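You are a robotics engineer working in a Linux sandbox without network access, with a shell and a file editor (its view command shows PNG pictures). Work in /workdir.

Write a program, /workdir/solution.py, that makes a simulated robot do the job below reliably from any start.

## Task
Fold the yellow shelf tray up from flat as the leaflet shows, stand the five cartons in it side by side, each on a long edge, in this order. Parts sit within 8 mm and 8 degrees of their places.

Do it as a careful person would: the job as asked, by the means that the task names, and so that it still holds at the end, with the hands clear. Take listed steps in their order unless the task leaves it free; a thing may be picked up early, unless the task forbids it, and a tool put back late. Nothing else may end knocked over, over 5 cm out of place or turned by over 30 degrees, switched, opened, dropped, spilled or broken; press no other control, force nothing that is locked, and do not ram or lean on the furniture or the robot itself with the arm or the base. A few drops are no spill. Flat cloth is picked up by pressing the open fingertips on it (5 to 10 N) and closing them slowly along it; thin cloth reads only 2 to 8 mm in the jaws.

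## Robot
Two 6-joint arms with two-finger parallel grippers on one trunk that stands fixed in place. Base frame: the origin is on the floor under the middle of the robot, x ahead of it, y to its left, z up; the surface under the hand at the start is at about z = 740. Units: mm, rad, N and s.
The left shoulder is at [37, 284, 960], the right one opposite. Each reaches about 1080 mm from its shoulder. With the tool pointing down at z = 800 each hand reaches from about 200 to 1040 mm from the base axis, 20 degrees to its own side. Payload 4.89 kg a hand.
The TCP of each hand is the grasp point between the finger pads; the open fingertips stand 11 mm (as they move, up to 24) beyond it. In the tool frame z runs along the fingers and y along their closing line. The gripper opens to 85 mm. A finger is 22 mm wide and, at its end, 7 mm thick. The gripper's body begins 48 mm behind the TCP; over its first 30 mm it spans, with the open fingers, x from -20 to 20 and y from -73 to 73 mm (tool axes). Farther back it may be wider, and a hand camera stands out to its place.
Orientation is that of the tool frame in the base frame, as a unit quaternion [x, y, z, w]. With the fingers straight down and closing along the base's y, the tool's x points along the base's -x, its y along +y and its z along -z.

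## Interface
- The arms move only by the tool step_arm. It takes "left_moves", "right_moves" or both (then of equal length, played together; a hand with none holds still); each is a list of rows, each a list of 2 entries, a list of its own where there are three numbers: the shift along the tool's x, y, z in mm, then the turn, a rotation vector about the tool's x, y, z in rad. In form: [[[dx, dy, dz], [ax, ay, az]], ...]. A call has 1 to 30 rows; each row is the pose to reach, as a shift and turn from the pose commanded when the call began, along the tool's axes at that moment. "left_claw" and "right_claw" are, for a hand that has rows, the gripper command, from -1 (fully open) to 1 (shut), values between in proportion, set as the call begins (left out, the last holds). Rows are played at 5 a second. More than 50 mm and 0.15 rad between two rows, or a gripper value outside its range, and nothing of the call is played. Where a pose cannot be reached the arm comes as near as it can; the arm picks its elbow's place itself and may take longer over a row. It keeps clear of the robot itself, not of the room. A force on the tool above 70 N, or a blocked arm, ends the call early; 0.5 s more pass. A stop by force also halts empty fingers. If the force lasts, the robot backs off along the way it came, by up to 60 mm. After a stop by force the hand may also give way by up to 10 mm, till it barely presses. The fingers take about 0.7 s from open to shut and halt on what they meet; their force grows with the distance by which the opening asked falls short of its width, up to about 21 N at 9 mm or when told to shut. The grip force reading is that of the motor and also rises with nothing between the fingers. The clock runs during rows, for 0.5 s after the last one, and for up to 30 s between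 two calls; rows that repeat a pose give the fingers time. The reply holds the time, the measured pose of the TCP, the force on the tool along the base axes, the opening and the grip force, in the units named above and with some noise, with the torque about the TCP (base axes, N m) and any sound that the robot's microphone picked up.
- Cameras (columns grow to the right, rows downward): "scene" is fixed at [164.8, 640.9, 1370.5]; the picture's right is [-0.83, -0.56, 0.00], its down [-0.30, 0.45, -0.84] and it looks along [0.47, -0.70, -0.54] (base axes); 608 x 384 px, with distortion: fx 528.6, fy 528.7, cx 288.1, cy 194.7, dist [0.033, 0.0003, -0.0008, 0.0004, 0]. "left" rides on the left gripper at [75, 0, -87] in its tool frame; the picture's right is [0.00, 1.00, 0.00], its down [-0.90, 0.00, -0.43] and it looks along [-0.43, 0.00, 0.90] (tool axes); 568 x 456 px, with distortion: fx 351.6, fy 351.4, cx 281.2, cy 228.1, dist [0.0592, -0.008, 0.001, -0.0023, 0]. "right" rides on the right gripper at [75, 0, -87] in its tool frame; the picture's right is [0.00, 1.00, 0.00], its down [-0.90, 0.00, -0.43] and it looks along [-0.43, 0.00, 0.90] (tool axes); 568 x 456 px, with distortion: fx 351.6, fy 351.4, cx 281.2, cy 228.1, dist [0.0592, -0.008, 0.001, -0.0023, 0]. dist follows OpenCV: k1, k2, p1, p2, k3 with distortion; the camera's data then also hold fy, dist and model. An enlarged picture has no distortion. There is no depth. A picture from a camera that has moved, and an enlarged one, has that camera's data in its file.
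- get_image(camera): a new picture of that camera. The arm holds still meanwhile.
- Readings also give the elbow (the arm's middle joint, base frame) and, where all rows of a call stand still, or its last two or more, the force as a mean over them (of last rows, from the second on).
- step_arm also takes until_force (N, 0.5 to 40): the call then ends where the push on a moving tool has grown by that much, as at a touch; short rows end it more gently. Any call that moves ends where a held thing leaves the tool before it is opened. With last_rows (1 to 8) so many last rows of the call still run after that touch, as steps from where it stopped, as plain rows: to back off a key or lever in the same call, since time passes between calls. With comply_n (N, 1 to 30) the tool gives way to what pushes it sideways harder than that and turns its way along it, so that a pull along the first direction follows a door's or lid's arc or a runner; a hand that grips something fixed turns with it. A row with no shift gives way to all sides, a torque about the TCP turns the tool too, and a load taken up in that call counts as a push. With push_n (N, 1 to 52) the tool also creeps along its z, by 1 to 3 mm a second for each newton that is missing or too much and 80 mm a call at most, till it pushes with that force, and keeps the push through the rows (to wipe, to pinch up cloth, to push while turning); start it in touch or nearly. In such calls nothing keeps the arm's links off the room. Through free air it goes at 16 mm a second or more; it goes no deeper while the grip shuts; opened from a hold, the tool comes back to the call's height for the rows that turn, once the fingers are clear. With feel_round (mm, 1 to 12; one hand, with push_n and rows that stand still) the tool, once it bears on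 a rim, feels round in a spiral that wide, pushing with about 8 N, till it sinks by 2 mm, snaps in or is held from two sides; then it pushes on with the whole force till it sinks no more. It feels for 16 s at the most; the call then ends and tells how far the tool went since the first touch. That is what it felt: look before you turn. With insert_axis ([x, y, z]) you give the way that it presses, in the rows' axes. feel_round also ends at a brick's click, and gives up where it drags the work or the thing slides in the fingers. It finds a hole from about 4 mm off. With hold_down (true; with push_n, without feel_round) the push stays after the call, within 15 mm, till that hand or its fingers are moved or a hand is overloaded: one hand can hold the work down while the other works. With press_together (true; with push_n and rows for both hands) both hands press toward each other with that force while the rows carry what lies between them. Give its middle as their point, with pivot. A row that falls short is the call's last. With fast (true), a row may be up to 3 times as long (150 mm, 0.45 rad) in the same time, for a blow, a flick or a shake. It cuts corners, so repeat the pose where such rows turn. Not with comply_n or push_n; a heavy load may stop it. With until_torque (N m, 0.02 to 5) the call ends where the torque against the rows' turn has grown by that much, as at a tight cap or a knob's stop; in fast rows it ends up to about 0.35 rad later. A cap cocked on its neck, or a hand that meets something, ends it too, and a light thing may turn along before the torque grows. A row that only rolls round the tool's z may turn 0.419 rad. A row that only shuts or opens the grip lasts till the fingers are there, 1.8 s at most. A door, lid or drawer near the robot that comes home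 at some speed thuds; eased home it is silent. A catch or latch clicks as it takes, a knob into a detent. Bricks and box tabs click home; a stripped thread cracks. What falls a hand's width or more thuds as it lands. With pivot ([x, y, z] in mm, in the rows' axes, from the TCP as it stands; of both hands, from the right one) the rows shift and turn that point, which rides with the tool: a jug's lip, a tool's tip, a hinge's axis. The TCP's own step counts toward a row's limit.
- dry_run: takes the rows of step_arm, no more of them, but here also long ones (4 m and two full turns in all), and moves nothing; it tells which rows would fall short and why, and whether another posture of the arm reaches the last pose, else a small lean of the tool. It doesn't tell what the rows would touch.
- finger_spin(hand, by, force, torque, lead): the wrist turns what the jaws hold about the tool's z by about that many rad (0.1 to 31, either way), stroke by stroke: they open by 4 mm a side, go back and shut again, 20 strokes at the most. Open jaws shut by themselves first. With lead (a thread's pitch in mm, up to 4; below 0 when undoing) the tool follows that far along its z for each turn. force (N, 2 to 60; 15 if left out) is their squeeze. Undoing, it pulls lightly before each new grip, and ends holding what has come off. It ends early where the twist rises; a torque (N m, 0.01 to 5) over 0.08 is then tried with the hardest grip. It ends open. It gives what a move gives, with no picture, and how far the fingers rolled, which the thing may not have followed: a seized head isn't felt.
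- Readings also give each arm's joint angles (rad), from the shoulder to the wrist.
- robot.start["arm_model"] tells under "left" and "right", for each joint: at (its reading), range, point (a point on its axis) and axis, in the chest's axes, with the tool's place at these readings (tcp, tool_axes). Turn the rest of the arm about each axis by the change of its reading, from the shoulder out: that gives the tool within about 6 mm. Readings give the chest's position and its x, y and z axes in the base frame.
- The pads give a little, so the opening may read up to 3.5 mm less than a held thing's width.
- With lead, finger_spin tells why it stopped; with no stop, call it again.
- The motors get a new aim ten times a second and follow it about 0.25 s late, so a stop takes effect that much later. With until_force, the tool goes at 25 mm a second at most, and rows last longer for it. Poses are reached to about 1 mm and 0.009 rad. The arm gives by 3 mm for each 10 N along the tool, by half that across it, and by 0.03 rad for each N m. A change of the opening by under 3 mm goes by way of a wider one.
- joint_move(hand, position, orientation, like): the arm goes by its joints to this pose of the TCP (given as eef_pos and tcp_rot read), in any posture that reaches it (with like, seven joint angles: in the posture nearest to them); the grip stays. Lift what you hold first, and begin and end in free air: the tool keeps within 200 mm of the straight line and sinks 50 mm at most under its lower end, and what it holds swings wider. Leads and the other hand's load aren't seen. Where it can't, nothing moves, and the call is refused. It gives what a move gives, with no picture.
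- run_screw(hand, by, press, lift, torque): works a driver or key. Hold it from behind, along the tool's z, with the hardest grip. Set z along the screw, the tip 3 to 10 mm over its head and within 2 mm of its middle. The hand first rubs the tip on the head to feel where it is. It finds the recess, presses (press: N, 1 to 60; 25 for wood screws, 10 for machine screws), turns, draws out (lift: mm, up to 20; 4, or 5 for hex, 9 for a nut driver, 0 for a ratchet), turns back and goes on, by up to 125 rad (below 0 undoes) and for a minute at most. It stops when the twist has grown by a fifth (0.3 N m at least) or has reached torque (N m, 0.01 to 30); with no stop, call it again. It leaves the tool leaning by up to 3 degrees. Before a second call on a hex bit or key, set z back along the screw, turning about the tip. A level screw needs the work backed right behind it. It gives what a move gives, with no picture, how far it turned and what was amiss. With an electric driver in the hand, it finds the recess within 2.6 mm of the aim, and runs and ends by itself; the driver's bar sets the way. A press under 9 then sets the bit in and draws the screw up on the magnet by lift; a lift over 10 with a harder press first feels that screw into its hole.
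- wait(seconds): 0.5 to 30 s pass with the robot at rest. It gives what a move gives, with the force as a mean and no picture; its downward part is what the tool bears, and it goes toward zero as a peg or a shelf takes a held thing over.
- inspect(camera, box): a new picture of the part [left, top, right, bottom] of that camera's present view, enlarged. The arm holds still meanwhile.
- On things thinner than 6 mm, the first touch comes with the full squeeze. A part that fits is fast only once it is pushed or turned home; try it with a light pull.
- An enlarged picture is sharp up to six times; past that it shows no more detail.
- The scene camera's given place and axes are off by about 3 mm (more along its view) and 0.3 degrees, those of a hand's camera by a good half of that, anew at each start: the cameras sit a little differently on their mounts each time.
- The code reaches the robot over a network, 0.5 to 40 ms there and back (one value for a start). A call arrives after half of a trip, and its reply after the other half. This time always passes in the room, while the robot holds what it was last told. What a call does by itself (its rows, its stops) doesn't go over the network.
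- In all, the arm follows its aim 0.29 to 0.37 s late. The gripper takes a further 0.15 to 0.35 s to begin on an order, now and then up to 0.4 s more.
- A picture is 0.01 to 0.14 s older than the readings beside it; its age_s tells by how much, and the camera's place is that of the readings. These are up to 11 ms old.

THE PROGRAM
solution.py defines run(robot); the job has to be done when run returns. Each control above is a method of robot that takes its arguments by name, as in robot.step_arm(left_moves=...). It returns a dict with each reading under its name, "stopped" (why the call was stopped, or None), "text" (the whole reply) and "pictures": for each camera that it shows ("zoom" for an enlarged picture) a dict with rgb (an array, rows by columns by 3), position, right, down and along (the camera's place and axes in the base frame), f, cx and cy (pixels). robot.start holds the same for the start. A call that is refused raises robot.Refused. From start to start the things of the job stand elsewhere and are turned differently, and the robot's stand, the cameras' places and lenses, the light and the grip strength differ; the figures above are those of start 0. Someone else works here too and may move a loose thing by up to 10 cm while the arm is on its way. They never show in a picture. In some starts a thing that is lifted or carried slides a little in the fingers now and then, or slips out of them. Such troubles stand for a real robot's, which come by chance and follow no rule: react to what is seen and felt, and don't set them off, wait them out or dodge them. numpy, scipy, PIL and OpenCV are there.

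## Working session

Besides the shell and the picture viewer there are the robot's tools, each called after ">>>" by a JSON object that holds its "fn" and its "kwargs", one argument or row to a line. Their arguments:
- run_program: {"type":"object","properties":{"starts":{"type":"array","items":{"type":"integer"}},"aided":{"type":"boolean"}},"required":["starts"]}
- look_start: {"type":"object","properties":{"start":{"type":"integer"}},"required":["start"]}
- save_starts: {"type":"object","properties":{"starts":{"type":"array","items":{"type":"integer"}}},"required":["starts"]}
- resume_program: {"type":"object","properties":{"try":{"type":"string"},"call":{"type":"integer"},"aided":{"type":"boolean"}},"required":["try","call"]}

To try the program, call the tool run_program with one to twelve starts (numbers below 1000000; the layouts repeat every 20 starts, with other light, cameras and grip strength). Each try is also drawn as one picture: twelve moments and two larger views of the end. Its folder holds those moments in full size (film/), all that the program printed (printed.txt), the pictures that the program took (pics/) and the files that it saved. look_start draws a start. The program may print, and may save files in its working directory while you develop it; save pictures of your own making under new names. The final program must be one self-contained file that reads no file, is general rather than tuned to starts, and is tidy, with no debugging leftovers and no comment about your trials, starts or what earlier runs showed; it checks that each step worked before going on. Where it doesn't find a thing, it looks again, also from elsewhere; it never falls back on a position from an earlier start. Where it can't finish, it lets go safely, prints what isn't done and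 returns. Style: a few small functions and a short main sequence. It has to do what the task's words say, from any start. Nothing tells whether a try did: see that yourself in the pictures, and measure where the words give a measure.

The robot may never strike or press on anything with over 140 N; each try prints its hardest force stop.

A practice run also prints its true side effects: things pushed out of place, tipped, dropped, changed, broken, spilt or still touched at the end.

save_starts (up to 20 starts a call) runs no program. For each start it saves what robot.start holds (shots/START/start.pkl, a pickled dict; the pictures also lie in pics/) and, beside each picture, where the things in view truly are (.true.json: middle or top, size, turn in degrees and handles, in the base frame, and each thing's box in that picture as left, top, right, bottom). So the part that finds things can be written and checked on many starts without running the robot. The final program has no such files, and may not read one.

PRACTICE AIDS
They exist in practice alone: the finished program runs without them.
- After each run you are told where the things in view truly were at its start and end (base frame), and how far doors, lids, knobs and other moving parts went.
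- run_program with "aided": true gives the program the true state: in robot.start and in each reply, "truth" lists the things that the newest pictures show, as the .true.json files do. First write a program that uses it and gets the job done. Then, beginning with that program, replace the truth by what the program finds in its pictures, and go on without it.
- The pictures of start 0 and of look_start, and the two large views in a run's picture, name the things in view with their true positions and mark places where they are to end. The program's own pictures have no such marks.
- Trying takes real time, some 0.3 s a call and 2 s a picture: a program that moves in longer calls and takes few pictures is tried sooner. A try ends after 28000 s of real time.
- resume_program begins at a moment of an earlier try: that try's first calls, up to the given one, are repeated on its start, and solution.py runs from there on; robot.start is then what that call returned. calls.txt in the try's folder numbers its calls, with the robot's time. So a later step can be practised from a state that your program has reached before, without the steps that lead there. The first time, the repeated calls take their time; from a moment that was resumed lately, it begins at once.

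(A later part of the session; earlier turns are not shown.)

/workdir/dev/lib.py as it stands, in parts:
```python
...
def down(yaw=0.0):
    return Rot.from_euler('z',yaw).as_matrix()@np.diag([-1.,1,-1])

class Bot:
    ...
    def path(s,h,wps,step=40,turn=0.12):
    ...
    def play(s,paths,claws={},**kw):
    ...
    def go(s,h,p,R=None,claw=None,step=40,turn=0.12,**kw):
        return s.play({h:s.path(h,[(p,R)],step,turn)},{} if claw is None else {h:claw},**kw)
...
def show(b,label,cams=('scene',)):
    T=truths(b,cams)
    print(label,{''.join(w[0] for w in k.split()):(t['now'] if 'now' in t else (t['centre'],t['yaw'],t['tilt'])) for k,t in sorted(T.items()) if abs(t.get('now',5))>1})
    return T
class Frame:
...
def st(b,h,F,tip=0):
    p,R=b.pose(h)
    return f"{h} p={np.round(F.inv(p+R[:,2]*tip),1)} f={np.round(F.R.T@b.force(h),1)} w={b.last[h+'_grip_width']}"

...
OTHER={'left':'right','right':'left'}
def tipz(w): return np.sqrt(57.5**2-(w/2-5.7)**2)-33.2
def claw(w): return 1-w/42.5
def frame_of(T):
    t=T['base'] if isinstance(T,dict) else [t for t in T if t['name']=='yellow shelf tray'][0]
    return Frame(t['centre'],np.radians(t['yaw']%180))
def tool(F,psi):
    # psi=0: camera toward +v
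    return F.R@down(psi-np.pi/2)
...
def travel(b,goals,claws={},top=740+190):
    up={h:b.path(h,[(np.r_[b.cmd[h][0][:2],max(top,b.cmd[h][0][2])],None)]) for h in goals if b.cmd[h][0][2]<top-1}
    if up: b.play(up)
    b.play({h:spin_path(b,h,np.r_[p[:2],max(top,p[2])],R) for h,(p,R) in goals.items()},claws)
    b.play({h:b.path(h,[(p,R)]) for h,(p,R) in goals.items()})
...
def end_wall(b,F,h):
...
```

```bash
cd /workdir; cat dev/tab.py; python dev/tab.py; cat shots/7/pics/000_scene.true.json | python -c "
import json,sys
for t in json.load(sys.stdin): print(json.dumps(t)[:420])"
```

```text
import json,pickle,numpy as np
for s in range(20):
    th={}
    for c in ['scene','left','right']:
        for t in json.load(open(f'shots/{s}/pics/000_{c}.true.json'))['things']:
            th[(t['name'],tuple(t['centre']))]=t
    d=pickle.load(open(f'shots/{s}/start.pkl','rb'))
    print('==',s,'L',d['left_eef_pos'],'R',d['right_eef_pos'],'scene',d['pictures']['scene']['position'],d['chest position'],d['pictures']['scene']['rgb'].shape,d['pictures']['scene']['f'],d['pictures']['left']['f'])
    for k,t in sorted(th.items()):
        if 'moves' in t: continue
        print('   ',t['name'],t['centre'],t.get('size'),t.get('yaw'),t.get('tilt'),t.get('foot_top_z'))
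== 0 L [585.1, 193.5, 1029.6] R [512.7, -226.2, 1078.9] scene [ 164.8  640.9 1370.5] [0.1, -0.0, 960.0] (384, 608, 3) 528.6 351.6
    carton comb [688.0, 277.0, 755.0] [168.0, 150.0, 30.0] -123.0 0 [740.0, 770.0]
    sealed battery carton [646.0, -466.0, 800.0] [198.0, 21.0, 109.0] -2.0 0 [746.0, 855.0]
    sealed battery carton [648.0, -410.0, 800.0] [198.0, 21.0, 109.0] -2.0 0 [746.0, 855.0]
    sealed battery carton [657.0, 230.0, 800.0] [198.0, 21.0, 109.0] -33.0 0 [746.0, 855.0]
    sealed battery carton [688.0, 277.0, 800.0] [198.0, 21.0, 109.0] -33.0 0 [746.0, 855.0]
    sealed battery carton [718.0, 324.0, 800.0] [198.0, 21.0, 109.0] -33.0 0 [746.0, 855.0]
    yellow shelf tray [591.0, -39.0, 741.0] [215.0, 110.0, 2.0] 103.0 0 [740.0, 742.0]
== 1 L [708.4, 347.5, 973.5] R [592.9, -196.9, 1024.2] scene [ 183.4 -732.8 1370.1] [-0.1, 0.1, 959.9] (384, 608, 3) 488.8 351.6
    carton comb [561.0, 398.0, 755.0] [168.0, 150.0, 30.0] -66.0 0 [740.0, 770.0]
    carton comb [612.0, -313.0, 755.0] [112.0, 150.0, 30.0] -70.0 0 [740.0, 770.0]
    leaflet [791.0, 63.0, 873.0] [420.0, 193.0, 265.0] -86.0 0 [740.0, 1005.0]
    sealed battery carton [538.0, 449.0, 800.0] [198.0, 21.0, 109.0] 24.0 0 [746.0, 855.0]
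    sealed battery carton [561.0, 398.0, 800.0] [198.0, 21.0, 109.0] 24.0 0 [746.0, 855.0]
    sealed battery carton [584.0, 346.0, 800.0] [198.0, 21.0, 109.0] 24.0 0 [746.0, 855.0]
    sealed battery carton [603.0, -286.0, 800.0] [198.0, 21.0, 109.0] 20.0 0 [746.0, 855.0]
    sealed battery carton [622.0, -339.0, 800.0] [198.0, 21.0, 109.0] 20.0 0 [746.0, 855.0]
    yellow shelf tray [479.0, -46.0, 741.0] [215.0, 110.0, 2.0] -85.0 0 [740.0, 742.0]
== 2 L [596.0, 332.0, 976.1] R [640.2, -210.9, 1072.6] scene [ 213.  -554.6 1421.5] [-0.1, 0.0, 960.0] (384, 608, 3) 528.6 351.6
    carton comb [516.0, -276.0, 755.0] [112.0, 150.0, 30.0] -94.0 0 [740.0, 770.0]
    carton comb [634.0, 311.0, 755.0] [168.0, 150.0, 30.0] -67.0 0 [740.0, 770.0]
    sealed battery carton [514.0, -304.0, 800.0] [198.0, 21.0, 109.0] -4.0 0 [746.0, 855.0]
    sealed battery carton [518.0, -248.0, 800.0] [198.0, 21.0, 109.0] -4.0 0 [746.0, 855.0]
    sealed battery carton [612.0, 362.0, 800.0] [198.0, 21.0, 109.0] 23.0 0 [746.0, 855.0]
    sealed battery carton [634.0, 311.0, 800.0] [198.0, 21.0, 109.0] 23.0 0 [746.0, 855.0]
    sealed battery carton [656.0, 259.0, 800.0] [198.0, 21.0, 109.0] 23.0 0 [746.0, 855.0]
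    yellow shelf tray [605.0, -3.0, 741.0] [215.0, 110.0, 2.0] 115.0 0 [740.0, 742.0]
== 3 L [694.1, 345.5, 987.6] R [589.6, -305.3, 1063.9] scene [ -48.3 -593.4 1970.3] [-0.1, -0.0, 959.9] (384, 608, 3) 528.6 351.6
    carton comb [432.0, 342.0, 755.0] [168.0, 150.0, 30.0] -81.0 0 [740.0, 770.0]
    carton comb [439.0, -381.0, 755.0] [112.0, 150.0, 30.0] -123.0 0 [740.0, 770.0]
    leaflet [808.0, 48.0, 873.0] [420.0, 193.0, 265.0] -99.0 0 [740.0, 1005.0]
    sealed battery carton [423.0, 397.0, 800.0] [198.0, 21.0, 109.0] 9.0 0 [746.0, 855.0]
    sealed battery carton [424.0, -404.0, 800.0] [198.0, 21.0, 109.0] -33.0 0 [746.0, 855.0]
    sealed battery carton [432.0, 342.0, 800.0] [198.0, 21.0, 109.0] 9.0 0 [746.0, 855.0]
    sealed battery carton [440.0, 286.0, 800.0] [198.0, 21.0, 109.0] 9.0 0 [746.0, 855.0]
    sealed battery carton [455.0, -357.0, 800.0] [198.0, 21.0, 109.0] -33.0 0 [746.0, 855.0]
    yellow shelf tray [548.0, 3.0, 741.0] [215.0, 110.0, 2.0] -126.0 0 [740.0, 742.0]
== 4 L [636.9, 136.6, 1001.5] R [579.1, -423.6, 1076.0] scene [ 172.3  312.  1563.8] [0.0, 0.2, 960.1] (384, 608, 3) 444.0 351.6
    carton comb [534.0, -447.0, 755.0] [112.0, 150.0, 30.0] -103.0 0 [740.0, 770.0]
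    carton comb [621.0, 143.0, 755.0] [168.0, 150.0, 30.0] -128.0 0 [740.0, 770.0]
    sealed battery carton [528.0, -475.0, 800.0] [198.0, 21.0, 109.0] -13.0 0 [746.0, 855.0]
    sealed battery carton [540.0, -420.0, 800.0] [198.0, 21.0, 109.0] -13.0 0 [746.0, 855.0]
    sealed battery carton [587.0, 98.0, 800.0] [198.0, 21.0, 109.0] -38.0 0 [746.0, 855.0]
    sealed battery carton [621.0, 143.0, 800.0] [198.0, 21.0, 109.0] -38.0 0 [746.0, 855.0]
    sealed battery carton [656.0, 187.0, 800.0] [198.0, 21.0, 109.0] -38.0 0 [746.0, 855.0]
    yellow shelf tray [586.0, -168.0, 741.0] [215.0, 110.0, 2.0] 126.0 0 [740.0, 742.0]
== 5 L [581.6, 329.8, 1028.8] R [538.3, -267.7, 1030.9] scene [ 446.3 -695.6 1407.6] [0.0, -0.1, 960.0] (384, 608, 3) 489.2 351.6
    carton comb [626.0, -338.0, 755.0] [112.0, 150.0, 30.0] -102.0 0 [740.0, 770.0]
    carton comb [731.0, 366.0, 755.0] [168.0, 150.0, 30.0] -67.0 0 [740.0, 770.0]
    sealed battery carton [621.0, -365.0, 800.0] [198.0, 21.0, 109.0] -12.0 0 [746.0, 855.0]
    sealed battery carton [632.0, -310.0, 800.0] [198.0, 21.0, 109.0] -12.0 0 [746.0, 855.0]
    sealed battery carton [710.0, 418.0, 800.0] [198.0, 21.0, 109.0] 23.0 0 [746.0, 855.0]
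    sealed battery carton [731.0, 366.0, 800.0] [198.0, 21.0, 109.0] 23.0 0 [746.0, 855.0]
    sealed battery carton [753.0, 315.0, 800.0] [198.0, 21.0, 109.0] 23.0 0 [746.0, 855.0]
    yellow shelf tray [653.0, 11.0, 741.0] [215.0, 110.0, 2.0] -116.0 0 [740.0, 742.0]
== 6 L [566.5, 313.8, 1031.4] R [517.2, -216.0, 1031.3] scene [  94.7  761.9 1360.3] [-0.1, 0.0, 959.9] (384, 608, 3) 483.2 351.6
    carton comb [540.0, 425.0, 755.0] [168.0, 150.0, 30.0] -121.0 0 [740.0, 770.0]
    carton comb [567.0, -273.0, 755.0] [112.0, 150.0, 30.0] -87.0 0 [740.0, 770.0]
    sealed battery carton [512.0, 377.0, 800.0] [198.0, 21.0, 109.0] -31.0 0 [746.0, 855.0]
    sealed battery carton [540.0, 425.0, 800.0] [198.0, 21.0, 109.0] -31.0 0 [746.0, 855.0]
    sealed battery carton [566.0, -245.0, 800.0] [198.0, 21.0, 109.0] 3.0 0 [746.0, 855.0]
    sealed battery carton [569.0, -301.0, 800.0] [198.0, 21.0, 109.0] 3.0 0 [746.0, 855.0]
    sealed battery carton [569.0, 473.0, 800.0] [198.0, 21.0, 109.0] -31.0 0 [746.0, 855.0]
    yellow shelf tray [589.0, 5.0, 741.0] [215.0, 110.0, 2.0] 49.0 0 [740.0, 742.0]
== 7 L [555.3, 277.4, 1077.6] R [658.9, -296.7, 1029.7] scene [ 188.6 -600.3 1340.7] [-0.1, 0.2, 960.1] (384, 608, 3) 434.9 351.6
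    carton comb [647.0, -337.0, 755.0] [112.0, 150.0, 30.0] -125.0 0 [740.0, 770.0]
    carton comb [786.0, 292.0, 755.0] [168.0, 150.0, 30.0] -98.0 0 [740.0, 770.0]
    sealed battery carton [631.0, -360.0, 800.0] [198.0, 21.0, 109.0] -35.0 0 [746.0, 855.0]
    sealed battery carton [663.0, -314.0, 800.0] [198.0, 21.0, 109.0] -35.0 0 [746.0, 855.0]
    sealed battery carton [779.0, 236.0, 800.0] [198.0, 21.0, 109.0] -8.0 0 [746.0, 855.0]
    sealed battery carton [786.0, 292.0, 800.0] [198.0, 21.0, 109.0] -8.0 0 [746.0, 855.0]
    sealed battery carton [794.0, 347.0, 800.0] [198.0, 21.0, 109.0] -8.0 0 [746.0, 855.0]
    yellow shelf tray [706.0, -24.0, 741.0] [215.0, 110.0, 2.0] -91.0 0 [740.0, 742.0]
== 8 L [658.7, 359.6, 1005.0] R [539.0, -153.4, 1075.9] scene [  10.7 -831.1 1549.4] [-0.1, 0.0, 960.1] (384, 608, 3) 528.6 351.6
    carton comb [551.0, 364.0, 755.0] [168.0, 150.0, 30.0] -75.0 0 [740.0, 770.0]
    carton comb [597.0, -256.0, 755.0] [112.0, 150.0, 30.0] -98.0 0 [740.0, 770.0]
    leaflet [887.0, 115.0, 873.0] [420.0, 193.0, 265.0] -100.0 0 [740.0, 1005.0]
    sealed battery carton [537.0, 418.0, 800.0] [198.0, 21.0, 109.0] 15.0 0 [746.0, 855.0]
    sealed battery carton [551.0, 364.0, 800.0] [198.0, 21.0, 109.0] 15.0 0 [746.0, 855.0]
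    sealed battery carton [565.0, 310.0, 800.0] [198.0, 21.0, 109.0] 15.0 0 [746.0, 855.0]
    sealed battery carton [593.0, -284.0, 800.0] [198.0, 21.0, 109.0] -8.0 0 [746.0, 855.0]
    sealed battery carton [600.0, -229.0, 800.0] [198.0, 21.0, 109.0] -8.0 0 [746.0, 855.0]
    yellow shelf tray [519.0, 55.0, 741.0] [215.0, 110.0, 2.0] -137.0 0 [740.0, 742.0]
== 9 L [535.3, 166.9, 1075.6] R [617.3, -231.7, 1079.7] scene [ 408.7  641.3 1540.5] [-0.1, -0.0, 960.0] (384, 608, 3) 455.1 351.6
    carton comb [584.0, -314.0, 755.0] [112.0, 150.0, 30.0] -68.0 0 [740.0, 770.0]
    carton comb [594.0, 332.0, 755.0] [168.0, 150.0, 30.0] -123.0 0 [740.0, 770.0]
    sealed battery carton [564.0, 285.0, 800.0] [198.0, 21.0, 109.0] -33.0 0 [746.0, 855.0]
    sealed battery carton [573.0, -288.0, 800.0] [198.0, 21.0, 109.0] 22.0 0 [746.0, 855.0]
    sealed battery carton [594.0, -339.0, 800.0] [198.0, 21.0, 109.0] 22.0 0 [746.0, 855.0]
    sealed battery carton [594.0, 332.0, 800.0] [198.0, 21.0, 109.0] -33.0 0 [746.0, 855.0]
    sealed battery carton [625.0, 379.0, 800.0] [198.0, 21.0, 109.0] -33.0 0 [746.0, 855.0]
    yellow shelf tray [583.0, -76.0, 741.0] [215.0, 110.0, 2.0] -138.0 0 [740.0, 742.0]
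== 10 L [648.6, 121.8, 980.0] R [712.9, -361.6, 986.8] scene [ 349.1 -145.1 1755.9] [-0.0, -0.1, 960.0] (384, 608, 3) 453.4 351.6
    carton comb [699.0, -407.0, 755.0] [112.0, 150.0, 30.0] -82.0 0 [740.0, 770.0]
    carton comb [699.0, 264.0, 755.0] [168.0, 150.0, 30.0] -60.0 0 [740.0, 770.0]
    sealed battery carton [671.0, 312.0, 800.0] [198.0, 21.0, 109.0] 30.0 0 [746.0, 855.0]
    sealed battery carton [695.0, -379.0, 800.0] [198.0, 21.0, 109.0] 8.0 0 [746.0, 855.0]
    sealed battery carton [699.0, 264.0, 800.0] [198.0, 21.0, 109.0] 30.0 0 [746.0, 855.0]
    sealed battery carton [703.0, -435.0, 800.0] [198.0, 21.0, 109.0] 8.0 0 [746.0, 855.0]
    sealed battery carton [726.0, 215.0, 800.0] [198.0, 21.0, 109.0] 30.0 0 [746.0, 855.0]
    yellow shelf tray [652.0, -161.0, 741.0] [215.0, 110.0, 2.0] -119.0 0 [740.0, 742.0]
== 11 L [497.4, 367.7, 1081.8] R [603.0, -82.6, 1052.4] scene [ 141.1 -209.3 1581. ] [-0.1, -0.1, 959.9] (384, 608, 3) 396.8 351.6
    carton comb [522.0, -192.0, 755.0] [112.0, 150.0, 30.0] -100.0 0 [740.0, 770.0]
    carton comb [630.0, 418.0, 755.0] [168.0, 150.0, 30.0] -81.0 0 [740.0, 770.0]
    sealed battery carton [518.0, -220.0, 800.0] [198.0, 21.0, 109.0] -10.0 0 [746.0, 855.0]
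    sealed battery carton [527.0, -165.0, 800.0] [198.0, 21.0, 109.0] -10.0 0 [746.0, 855.0]
    sealed battery carton [621.0, 473.0, 800.0] [198.0, 21.0, 109.0] 9.0 0 [746.0, 855.0]
    sealed battery carton [630.0, 418.0, 800.0] [198.0, 21.0, 109.0] 9.0 0 [746.0, 855.0]
    sealed battery carton [638.0, 362.0, 800.0] [198.0, 21.0, 109.0] 9.0 0 [746.0, 855.0]
    yellow shelf tray [616.0, 107.0, 741.0] [215.0, 110.0, 2.0] -115.0 0 [740.0, 742.0]
== 12 L [663.4, 245.2, 1003.5] R [574.8, -351.0, 1050.8] scene [ 363.  -760.3 1357.5] [0.0, -0.0, 959.9] (384, 608, 3) 528.6 351.6
    carton comb [727.0, 247.0, 755.0] [168.0, 150.0, 30.0] -81.0 0 [740.0, 770.0]
    carton comb [729.0, -415.0, 755.0] [112.0, 150.0, 30.0] -117.0 0 [740.0, 770.0]
    sealed battery carton [716.0, -440.0, 800.0] [198.0, 21.0, 109.0] -27.0 0 [746.0, 855.0]
    sealed battery carton [717.0, 303.0, 800.0] [198.0, 21.0, 109.0] 9.0 0 [746.0, 855.0]
    sealed battery carton [727.0, 247.0, 800.0] [198.0, 21.0, 109.0] 9.0 0 [746.0, 855.0]
    sealed battery carton [736.0, 192.0, 800.0] [198.0, 21.0, 109.0] 9.0 0 [746.0, 855.0]
    sealed battery carton [742.0, -390.0, 800.0] [198.0, 21.0, 109.0] -27.0 0 [746.0, 855.0]
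    yellow shelf tray [766.0, -43.0, 741.0] [215.0, 110.0, 2.0] 39.0 0 [740.0, 742.0]
== 13 L [532.8, 174.2, 1018.9] R [683.0, -403.2, 974.9] scene [ 373.4 -118.2 1820.7] [-0.0, -0.0, 959.9] (384, 608, 3) 515.0 351.6
    carton comb [601.0, 333.0, 755.0] [168.0, 150.0, 30.0] -67.0 0 [740.0, 770.0]
    carton comb [606.0, -380.0, 755.0] [112.0, 150.0, 30.0] -122.0 0 [740.0, 770.0]
    sealed battery carton [579.0, 384.0, 800.0] [198.0, 21.0, 109.0] 23.0 0 [746.0, 855.0]
    sealed battery carton [591.0, -404.0, 800.0] [198.0, 21.0, 109.0] -32.0 0 [746.0, 855.0]
    sealed battery carton [601.0, 333.0, 800.0] [198.0, 21.0, 109.0] 23.0 0 [746.0, 855.0]
    sealed battery carton [621.0, -357.0, 800.0] [198.0, 21.0, 109.0] -32.0 0 [746.0, 855.0]
    sealed battery carton [623.0, 281.0, 800.0] [198.0, 21.0, 109.0] 23.0 0 [746.0, 855.0]
    yellow plug [576.0, -652.0, 746.0] [12.0, 12.0, 52.0] 179.0 90 [739.0, 753.0]
    yellow shelf tray [568.0, -68.0, 741.0] [215.0, 110.0, 2.0] 63.0 0 [740.0, 742.0]
== 14 L [579.4, 232.7, 1077.6] R [532.6, -174.8, 1074.9] scene [  82.4  938.9 1558.3] [0.0, -0.0, 960.1] (384, 608, 3) 528.6 351.6
    carton comb [634.0, 348.0, 755.0] [168.0, 150.0, 30.0] -66.0 0 [740.0, 770.0]
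    carton comb [642.0, -323.0, 755.0] [112.0, 150.0, 30.0] -91.0 0 [740.0, 770.0]
    sealed battery carton [611.0, 400.0, 800.0] [198.0, 21.0, 109.0] 24.0 0 [746.0, 855.0]
    sealed battery carton [634.0, 348.0, 800.0] [198.0, 21.0, 109.0] 24.0 0 [746.0, 855.0]
    sealed battery carton [642.0, -351.0, 800.0] [198.0, 21.0, 109.0] -1.0 0 [746.0, 855.0]
    sealed battery carton [642.0, -295.0, 800.0] [198.0, 21.0, 109.0] -1.0 0 [746.0, 855.0]
    sealed battery carton [657.0, 297.0, 800.0] [198.0, 21.0, 109.0] 24.0 0 [746.0, 855.0]
    yellow shelf tray [674.0, -13.0, 741.0] [215.0, 110.0, 2.0] -133.0 0 [740.0, 742.0]
== 15 L [717.0, 247.6, 980.4] R [575.1, -217.6, 1059.1] scene [ 169.7 -915.  1668.7] [0.1, 0.0, 960.0] (384, 608, 3) 528.6 351.6
    carton comb [554.0, 306.0, 755.0] [168.0, 150.0, 30.0] -112.0 0 [740.0, 770.0]
    carton comb [621.0, -312.0, 755.0] [112.0, 150.0, 30.0] -51.0 0 [740.0, 770.0]
    sealed battery carton [534.0, 253.0, 800.0] [198.0, 21.0, 109.0] -22.0 0 [746.0, 855.0]
    sealed battery carton [554.0, 306.0, 800.0] [198.0, 21.0, 109.0] -22.0 0 [746.0, 855.0]
    sealed battery carton [575.0, 358.0, 800.0] [198.0, 21.0, 109.0] -22.0 0 [746.0, 855.0]
    sealed battery carton [603.0, -290.0, 800.0] [198.0, 21.0, 109.0] 39.0 0 [746.0, 855.0]
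    sealed battery carton [639.0, -334.0, 800.0] [198.0, 21.0, 109.0] 39.0 0 [746.0, 855.0]
    yellow shelf tray [569.0, -9.0, 741.0] [215.0, 110.0, 2.0] -68.0 0 [740.0, 742.0]
== 16 L [576.5, 376.0, 1046.4] R [655.8, -240.1, 999.6] scene [ 380.    89.5 1773.4] [-0.0, 0.0, 960.0] (384, 608, 3) 460.7 351.6
    carton comb [521.0, -236.0, 755.0] [112.0, 150.0, 30.0] -73.0 0 [740.0, 770.0]
    carton comb [659.0, 380.0, 755.0] [168.0, 150.0, 30.0] -89.0 0 [740.0, 770.0]
    sealed battery carton [513.0, -209.0, 800.0] [198.0, 21.0, 109.0] 17.0 0 [746.0, 855.0]
    sealed battery carton [530.0, -263.0, 800.0] [198.0, 21.0, 109.0] 17.0 0 [746.0, 855.0]
    sealed battery carton [658.0, 436.0, 800.0] [198.0, 21.0, 109.0] 1.0 0 [746.0, 855.0]
    sealed battery carton [659.0, 380.0, 800.0] [198.0, 21.0, 109.0] 1.0 0 [746.0, 855.0]
    sealed battery carton [661.0, 324.0, 800.0] [198.0, 21.0, 109.0] 1.0 0 [746.0, 855.0]
    yellow shelf tray [572.0, 64.0, 741.0] [215.0, 110.0, 2.0] 64.0 0 [740.0, 742.0]
== 17 L [544.7, 132.1, 1075.3] R [592.6, -415.7, 1060.7] scene [ 179.6 -706.1 1416.9] [-0.1, -0.1, 960.0] (384, 608, 3) 528.6 351.6
    carton comb [568.0, 273.0, 755.0] [168.0, 150.0, 30.0] -73.0 0 [740.0, 770.0]
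    carton comb [624.0, -386.0, 755.0] [112.0, 150.0, 30.0] -65.0 0 [740.0, 770.0]
    sealed battery carton [552.0, 326.0, 800.0] [198.0, 21.0, 109.0] 17.0 0 [746.0, 855.0]
    sealed battery carton [568.0, 273.0, 800.0] [198.0, 21.0, 109.0] 17.0 0 [746.0, 855.0]
    sealed battery carton [584.0, 219.0, 800.0] [198.0, 21.0, 109.0] 17.0 0 [746.0, 855.0]
    sealed battery carton [613.0, -361.0, 800.0] [198.0, 21.0, 109.0] 25.0 0 [746.0, 855.0]
    sealed battery carton [636.0, -412.0, 800.0] [198.0, 21.0, 109.0] 25.0 0 [746.0, 855.0]
    yellow shelf tray [561.0, -139.0, 741.0] [215.0, 110.0, 2.0] 57.0 0 [740.0, 742.0]
== 18 L [595.9, 125.0, 975.5] R [601.9, -288.1, 980.1] scene [-298.9  992.9 1905. ] [-0.1, -0.0, 960.0] (384, 608, 3) 528.6 351.6
    carton comb [563.0, -410.0, 755.0] [112.0, 150.0, 30.0] -79.0 0 [740.0, 770.0]
    carton comb [565.0, 272.0, 755.0] [168.0, 150.0, 30.0] -65.0 0 [740.0, 770.0]
    sealed battery carton [542.0, 323.0, 800.0] [198.0, 21.0, 109.0] 25.0 0 [746.0, 855.0]
    sealed battery carton [558.0, -383.0, 800.0] [198.0, 21.0, 109.0] 11.0 0 [746.0, 855.0]
    sealed battery carton [565.0, 272.0, 800.0] [198.0, 21.0, 109.0] 25.0 0 [746.0, 855.0]
    sealed battery carton [568.0, -438.0, 800.0] [198.0, 21.0, 109.0] 11.0 0 [746.0, 855.0]
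    sealed battery carton [589.0, 221.0, 800.0] [198.0, 21.0, 109.0] 25.0 0 [746.0, 855.0]
    yellow shelf tray [532.0, -80.0, 741.0] [215.0, 110.0, 2.0] -98.0 0 [740.0, 742.0]
== 19 L [514.0, 223.7, 1080.9] R [530.7, -180.1, 991.6] scene [  246.3 -1207.4  2009.4] [0.0, -0.0, 960.2] (384, 608, 3) 528.6 351.6
    carton comb [525.0, -331.0, 755.0] [112.0, 150.0, 30.0] -77.0 0 [740.0, 770.0]
    sealed battery carton [519.0, -304.0, 800.0] [198.0, 21.0, 109.0] 13.0 0 [746.0, 855.0]
    sealed battery carton [531.0, -358.0, 800.0] [198.0, 21.0, 109.0] 13.0 0 [746.0, 855.0]
    sealed battery carton [634.0, 376.0, 800.0] [198.0, 21.0, 109.0] 35.0 0 [746.0, 855.0]
    sealed battery carton [666.0, 330.0, 800.0] [198.0, 21.0, 109.0] 35.0 0 [746.0, 855.0]
    sealed battery carton [698.0, 285.0, 800.0] [198.0, 21.0, 109.0] 35.0 0 [746.0, 855.0]
    yellow shelf tray [615.0, -15.0, 741.0] [215.0, 110.0, 2.0] 114.0 0 [740.0, 742.0]
"time_s"
"things"
```

View /workdir/runs/016_start7/film.png

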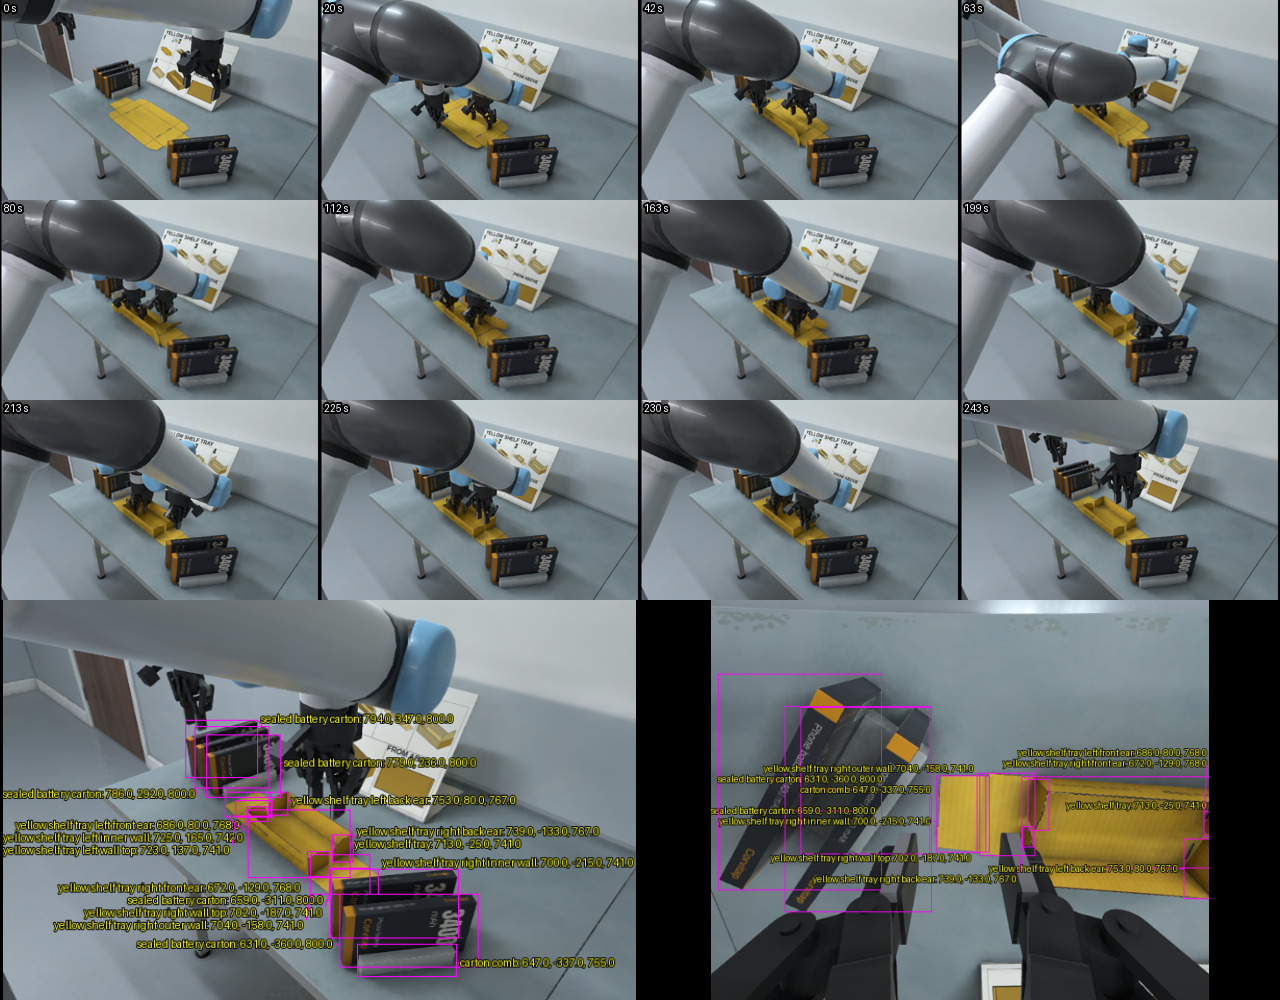

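```bash
cd /workdir; cut -c1-110 runs/016_start7/calls.txt | sed -n '118,150p'
```

```text
118 236.4 s step_arm
119 238.8 s step_arm
120 242.0 s step_arm
121 242.9 s step_arm
122 242.9 s get_image
123 243.0 s get_image
```

```bash
cd /workdir; cut -c1-110 runs/016_start7/calls.txt | sed -n '72,98p' | tr '\n' ';'
```

```text
72 183.4 s wait;73 186.6 s step_arm;74 186.6 s get_image;75 187.8 s step_arm;76 187.8 s get_image;77 189.2 s step_arm;78 190.5 s step_arm;79 191.8 s step_arm;80 193.4 s step_arm;81 195.1 s step_arm;82 196.2 s step_arm;83 197.1 s step_arm;84 199.0 s step_arm;85 201.6 s step_arm;86 201.6 s get_image;87 205.1 s wait;88 206.4 s step_arm;89 206.4 s get_image;90 207.8 s step_arm;91 210.5 s step_arm;92 210.6 s get_image;93 212.7 s step_arm;94 212.7 s get_image;95 215.1 s step_arm;96 215.1 s get_image;97 218.7 s step_arm;98 221.0 s step_arm;
```

```bash
cd /workdir; cat >> dev/lib.py <<'EOF'
def sounds(b): return [l for l in b.last['text'].split('\n') if 'sound' in l.lower() or 'click' in l.lower()]
def carry(b,F,G,h,s=1):
    e=1 if h=='left' else -1; psi=-e*np.pi/2
    travel(b,{h:(F.p(0,s*57,30+tipz(0)-10),tool(F,psi)),OTHER[h]:(np.array([500,-e*330,990.]),down())},{h:claw(40)},top=740+140)
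    b.play({h:[b.cmd[h]]*4},{h:1}); print('grip',st(b,h,F))
    b.play({h:b.path(h,[(b.cmd[h][0]+[0,0,4],None),(G.p(0,s*57,48),tool(G,psi)),(G.p(0,s*57,44),None)],step=25,turn=.08)}); print(st(b,h,G))
    b.play({h:[b.cmd[h]]*4},{h:claw(40)})
    b.go(h,b.cmd[h][0]+[0,0,70])
EOF
cat > dev/e7.py <<'EOF'
def run(robot):
    b=Bot(robot)
    for h in b.cmd:
        p,R=b.cmd[h]; b.cmd[h]=(p,down(np.arctan2(-R[0,1],R[1,1])))
    F=frame_of(show(b,'start'))
    G=Frame((605,95),np.radians(88))
    carry(b,F,G,'left')
    F=frame_of(show(b,'carried'))
    end_wall(b,F,'right')
    travel(b,{'left':(F.p(200,100,250),down()),'right':(F.p(-200,100,250),down())})
    show(b,'end',('scene','left'))
EOF
cat dev/lib.py dev/coll.py dev/e7.py > solution.py
```

```text
(no output)
```

>>> {"fn": "resume_program", "kwargs": {
  "try": "016_start7",
  "call": 76,
  "aided": true
}}

```text
start 7: the program ran to its end; ended at 263 s after 56 calls; force stops 2, the hardest at 84 N; side effects: none; picture: runs/017_start7/film.png
truly, at the start (base frame, mm): yellow shelf tray middle [706.0, -24.0, 741.0], turned -91.0 degrees; sealed battery carton middle [794.0, 347.0, 800.0], turned -8.0 degrees; sealed battery carton middle [786.0, 292.0, 800.0], turned -8.0 degrees; sealed battery carton middle [779.0, 236.0, 800.0], turned -8.0 degrees; sealed battery carton middle [663.0, -314.0, 800.0], turned -35.0 degrees; sealed battery carton middle [631.0, -360.0, 800.0], turned -35.0 degrees; carton comb middle [647.0, -337.0, 755.0], turned -125.0 degrees; yellow shelf tray right inner wall middle [701.0, -214.0, 741.0], turned to -0.0 degrees (shut 90.0, open 0.0); yellow shelf tray right wall top middle [702.0, -186.0, 741.0], turned to -0.0 degrees (shut 90.0, open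 0.0); yellow shelf tray right outer wall middle [703.0, -158.0, 741.0], turned to 0.0 degrees (shut 90.0, open 0.0); yellow shelf tray right front ear middle [623.0, -151.0, 741.0], turned to 0.0 degrees (shut 90.0, open 0.0); yellow shelf tray right back ear middle [782.0, -155.0, 741.0], turned to 0.0 degrees (shut 90.0, open 0.0); yellow shelf tray left front ear middle [629.0, 107.0, 741.0], turned to -0.0 degrees (shut 90.0, open 0.0); yellow shelf tray left inner wall middle [710.0, 166.0, 741.0], turned to -0.0 degrees (shut 90.0, open 0.0); yellow shelf tray left wall top middle [709.0, 139.0, 741.0], turned to -0.0 degrees (shut 90.0, open 0.0); carton comb middle [786.0, 292.0, 755.0], turned -98.0 degrees
truly, at the end (base frame, mm): yellow shelf tray middle [604.0, 96.0, 741.0], turned -92.0 degrees; sealed battery carton middle [812.0, 376.0, 800.0], turned -25.0 degrees; sealed battery carton middle [789.0, 325.0, 800.0], turned -25.0 degrees; sealed battery carton middle [768.0, 273.0, 800.0], turned -24.0 degrees; sealed battery carton middle [663.0, -314.0, 800.0], turned -35.0 degrees; sealed battery carton middle [631.0, -360.0, 800.0], turned -35.0 degrees; yellow shelf tray right inner wall middle [600.0, -38.0, 808.0], turned to 6.7 degrees (shut 90.0, open 0.0); yellow shelf tray right wall top middle [600.0, -47.0, 782.0], turned to 55.2 degrees (shut 90.0, open 0.0); yellow shelf tray right front ear middle [570.0, -8.0, 766.0], turned to 90.8 degrees (shut 90.0, open 0.0); yellow shelf tray left front ear middle [576.0, 201.0, 766.0], turned to 93.9 degrees (shut 90.0, open 0.0); yellow shelf tray right outer wall middle [600.0, -30.0, 760.0], turned to 47.4 degrees (shut 90.0, open 0.0); yellow shelf tray left inner wall middle [610.0,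 286.0, 743.0], turned to 1.0 degrees (shut 90.0, open 0.0); yellow shelf tray left wall top middle [610.0, 258.0, 742.0], turned to 0.9 degrees (shut 90.0, open 0.0); yellow shelf tray left outer wall middle [609.0, 230.0, 741.0], turned to 0.5 degrees (shut 90.0, open 0.0); yellow shelf tray right back ear middle [632.0, -10.0, 765.0], turned to 90.5 degrees (shut 90.0, open 0.0); yellow shelf tray left back ear middle [638.0, 202.0, 765.0], turned to 86.9 degrees (shut 90.0, open 0.0)
truly, parts that move: yellow shelf tray right inner wall turns from 90 (shut) to 0 (open) degrees: -0 at the start, -0.4 to 18.4 on the way, 6.7 at the end; yellow shelf tray right wall top turns from 90 (shut) to 0 (open) degrees: -0 at the start, -0 to 99 on the way, 55.2 at the end; yellow shelf tray right outer wall turns from 90 (shut) to 0 (open) degrees: 0 at the start, 0 to 87.7 on the way, 47.4 at the end; yellow shelf tray right front ear turns from 90 (shut) to 0 (open) degrees: 0 at the start, -38.5 to 159.9 on the way, 90.8 at the end; yellow shelf tray right back ear turns from 90 (shut) to 0 (open) degrees: 0 at the start, -51.5 to 157.3 on the way, 90.5 at the end; yellow shelf tray left front ear turns from 90 (shut) to 0 (open) degrees: -0 at the start, -38.5 to 158 on the way, 93.9 at the end; yellow shelf tray left inner wall turns from 90 (shut) to 0 (open) degrees: -0 at the start, -0 to 1 on the way, 1 at the end; yellow shelf tray left wall top turns from 90 (shut) to 0 (open) degrees: -0 at the start, -0 to 1.3 on the way, 0.9 at the end
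 ([604.0, 96.0, 741.0], -92.0, 0), 'fw': 89.2, 'lbe': 86.9, 'lfe': 93.9, 'rbe': 93.7, 'rfe': 95.4, 'riw': 14.5, 'row': 52.0, 'rwt': 67.4}
spun {'bw': 85.9, 'b': ([604.0, 96.0, 741.0], -92.0, 0), 'fw': 89.2, 'lbe': 86.9, 'lfe': 93.9, 'rbe': 93.7, 'rfe': 95.4, 'riw': 12.1, 'row': 45.6, 'rwt': 69.8}
right p=[-1.049e+02  1.000e-01  9.340e+01] f=[-0.2  0.9  0.9] w=34.9
 {'bw': 85.9, 'b': ([604.0, 96.0, 741.0], -92.0, 0), 'fw': 89.2, 'lbe': 86.9, 'lfe': 93.9, 'rbe': 93.7, 'rfe': 95.4, 'riw': 12.1, 'row': 66.7, 'rwt': 78.1}
right p=[-93.3   1.   80. ] f=[-0.2  0.1  0.9] w=34.9
 {'bw': 85.9, 'b': ([604.0, 96.0, 741.0], -92.0, 0), 'fw': 89.2, 'lbe': 86.9, 'lfe': 93.9, 'rbe': 93.7, 'rfe': 95.4, 'riw': 12.1, 'row': 74.4, 'rwt': 89.0}
OFF right 12.484031776718425
right p=[-92.9   1.2  75.5] f=[-3.   5.8 24.4] w=36.1
 {'bw': 86.0, 'b': ([604.0, 96.0, 741.0], -92.0, 0), 'fw': 89.2, 'lbe': 86.9, 'lfe': 93.9, 'rbe': 94.2, 'rfe': 95.4, 'riw': 15.5, 'row': 74.4, 'rwt': 90.3}
STOPPED stopped in row 4 (right hand): the force on the tool passed its limit at 84 N (the readings are from after the stop); the commanded pose is now the measured one
right p=[-92.    0.9  75.9] f=[0.2 4.3 9.7] w=33.9
 {'bw': 86.3, 'b': ([604.0, 96.0, 741.0], -92.0, 0), 'fw': 89.2, 'lbe': 86.9, 'lfe': 93.9, 'rbe': 95.2, 'rfe': 95.9, 'riw': 18.2, 'row': 75.0, 'rwt': 88.3}
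OFF right 27.267336573217477
right p=[-94.5  -0.3  76. ] f=[-1.4 17.1 65.4] w=25.3
 {'bw': 86.6, 'b': ([604.0, 96.0, 741.0], -92.0, 0), 'fw': 89.3, 'lbe': 86.9, 'lfe': 93.9, 'rbe': 97.6, 'rfe': 96.8, 'riw': 16.9, 'row': 75.7, 'rwt': 89.6}
STOPPED stopped in row 3 (right hand): the force on the tool passed its limit at 80 N (the readings are from after the stop); the commanded pose is now the measured one
right p=[-95.4  -1.1  77.3] f=[-2.1  3.1  7.6] w=12.1
 {'bw': 87.7, 'b': ([604.0, 96.0, 741.0], -92.0, 0), 'fw': 89.3, 'lbe': 86.9, 'lfe': 93.9, 'rbe': 118.8, 'rfe': 95.7, 'riw': 10.0, 'row': 80.1, 'rwt': 93.3}
OFF right 27.576581653562616
right p=[-96.6  -1.3  75.4] f=[15.  12.1 55.3] w=0.0
 {'bw': 91.3, 'b': ([604.0, 96.0, 741.0], -92.0, 0), 'fw': 89.3, 'lbe': 86.9, 'lfe': 93.9, 'rbe': 129.2, 'rfe': 92.0, 'riw': 1.1, 'row': 87.7, 'rwt': 99.0}
locked {'bw': 91.3, 'b': ([604.0, 96.0, 741.0], -92.0, 0), 'fw': 89.2, 'lbe': 86.9, 'lfe': 93.9, 'rbe': 90.5, 'rfe': 90.8, 'riw': 6.7, 'row': 47.4, 'rwt': 55.2}
end {'b': ([604.0, 96.0, 741.0], -92.0, 0), 'lbe': 86.9, 'lfe': 93.9, 'rbe': 90.5, 'rfe': 90.8, 'riw': 6.7, 'row': 47.4, 'rwt': 55.2}
```

```bash
cd /workdir; cut -c1-220 runs/017_start7/printed.txt | head -32; ls runs/017_start7/pics | tr '\n' ' '
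```

```text
start {'bw': 85.9, 'b': ([711.0, -24.0, 741.0], -93.0, 0), 'fw': 87.4, 'lbe': 87.1, 'lfe': 94.0, 'rbe': 93.9, 'rfe': 95.5}
grip left p=[-1.2 58.5 41. ] f=[-0.3 -1.3  0.2] w=2.0
left p=[-0.4 56.8 43.1] f=[ 0.6  0.1 -0.1] w=2.0
carried {'bw': 85.9, 'b': ([603.0, 96.0, 741.0], -92.0, 0), 'fw': 89.2, 'lbe': 86.9, 'lfe': 93.9, 'rbe': 93.7, 'rfe': 95.4}
right p=[-225.5    0.6   23.9] f=[-6.9  1.2 -0.2] w=0.2 left p=[55.1 -0.7 24.2] f=[ 1.4  5.3 31. ] w=36.6
right p=[-214.3    0.5   60.3] f=[-2.1 -0.1  1. ] w=0.2
 {'bw': 85.9, 'b': ([603.0, 96.0, 741.0], -92.0, 0), 'fw': 89.2, 'lbe': 86.9, 'lfe': 93.9, 'rbe': 93.7, 'riw': 15.0, 'row': 2.5, 'rwt': 21.9}
rest {'bw': 85.9, 'b': ([603.0, 96.0, 741.0], -92.0, 0), 'fw': 89.2, 'lbe': 86.9, 'lfe': 93.9, 'rwt': 7.2}
right p=[-203.5    0.7   64.3] f=[-0.5 -0.2  0.5] w=0.2
 {'bw': 85.9, 'b': ([604.0, 96.0, 741.0], -92.0, 0), 'fw': 89.2, 'lbe': 86.9, 'lfe': 93.9, 'rfe': 95.4, 'riw': 16.2, 'row': 2.7, 'rwt': 36.5}
right p=[-171.2    1.3   90.9] f=[-0.4  1.3  1. ] w=0.2
 {'bw': 85.9, 'b': ([604.0, 96.0, 741.0], -92.0, 0), 'fw': 89.2, 'lbe': 86.9, 'lfe': 93.9, 'rbe': 93.7, 'rfe': 95.4, 'riw': 15.2, 'row': 21.0, 'rwt': 51.8}
right p=[-119.1    0.5  101.9] f=[-0.5 -1.4  0.7] w=0.2
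 {'bw': 85.9, 'b': ([604.0, 96.0, 741.0], -92.0, 0), 'fw': 89.2, 'lbe': 86.9, 'lfe': 93.9, 'rbe': 93.7, 'rfe': 95.4, 'riw': 14.5, 'row': 52.0, 'rwt': 67.4}
spun {'bw': 85.9, 'b': ([604.0, 96.0, 741.0], -92.0, 0), 'fw': 89.2, 'lbe': 86.9, 'lfe': 93.9, 'rbe': 93.7, 'rfe': 95.4, 'riw': 12.1, 'row': 45.6, 'rwt': 69.8}
right p=[-1.049e+02  1.000e-01  9.340e+01] f=[-0.2  0.9  0.9] w=34.9
 {'bw': 85.9, 'b': ([604.0, 96.0, 741.0], -92.0, 0), 'fw': 89.2, 'lbe': 86.9, 'lfe': 93.9, 'rbe': 93.7, 'rfe': 95.4, 'riw': 12.1, 'row': 66.7, 'rwt': 78.1}
right p=[-93.3   1.   80. ] f=[-0.2  0.1  0.9] w=34.9
 {'bw': 85.9, 'b': ([604.0, 96.0, 741.0], -92.0, 0), 'fw': 89.2, 'lbe': 86.9, 'lfe': 93.9, 'rbe': 93.7, 'rfe': 95.4, 'riw': 12.1, 'row': 74.4, 'rwt': 89.0}
OFF right 12.484031776718425
right p=[-92.9   1.2  75.5] f=[-3.   5.8 24.4] w=36.1
 {'bw': 86.0, 'b': ([604.0, 96.0, 741.0], -92.0, 0), 'fw': 89.2, 'lbe': 86.9, 'lfe': 93.9, 'rbe': 94.2, 'rfe': 95.4, 'riw': 15.5, 'row': 74.4, 'rwt': 90.3}
STOPPED stopped in row 4 (right hand): the force on the tool passed its limit at 84 N (the readings are from after the stop); the commanded pose is now the measured one
right p=[-92.    0.9  75.9] f=[0.2 4.3 9.7] w=33.9
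 {'bw': 86.3, 'b': ([604.0, 96.0, 741.0], -92.0, 0), 'fw': 89.2, 'lbe': 86.9, 'lfe': 93.9, 'rbe': 95.2, 'rfe': 95.9, 'riw': 18.2, 'row': 75.0, 'rwt': 88.3}
OFF right 27.267336573217477
right p=[-94.5  -0.3  76. ] f=[-1.4 17.1 65.4] w=25.3
 {'bw': 86.6, 'b': ([604.0, 96.0, 741.0], -92.0, 0), 'fw': 89.3, 'lbe': 86.9, 'lfe': 93.9, 'rbe': 97.6, 'rfe': 96.8, 'riw': 16.9, 'row': 75.7, 'rwt': 89.6}
STOPPED stopped in row 3 (right hand): the force on the tool passed its limit at 80 N (the readings are from after the stop); the commanded pose is now the measured one
right p=[-95.4  -1.1  77.3] f=[-2.1  3.1  7.6] w=12.1
 {'bw': 87.7, 'b': ([604.0, 96.0, 741.0], -92.0, 0), 'fw': 89.3, 'lbe': 86.9, 'lfe': 93.9, 'rbe': 118.8, 'rfe': 95.7, 'riw': 10.0, 'row': 80.1, 'rwt': 93.3}
OFF right 27.576581653562616
099_scene.json 099_scene.png 100_scene.json 100_scene.png 109_scene.json 109_scene.png 120_scene.json 120_scene.png 123_scene.json 123_scene.png 126_scene.json 126_scene.png 128_scene.json 128_scene.png 130_scene.json 130_scene.png 133_scene.json 133_scene.png 135_scene.json 135_scene.png 137_scene.json 137_scene.png 139_scene.json 139_scene.png 141_scene.json 141_scene.png 143_scene.json 143_scene.png 145_scene.json 145_scene.png 147_scene.json 147_scene.png 150_scene.json 150_scene.png 151_right.json 151_right.png 156_scene.json 156_scene.png 157_left.json 157_left.png 
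```

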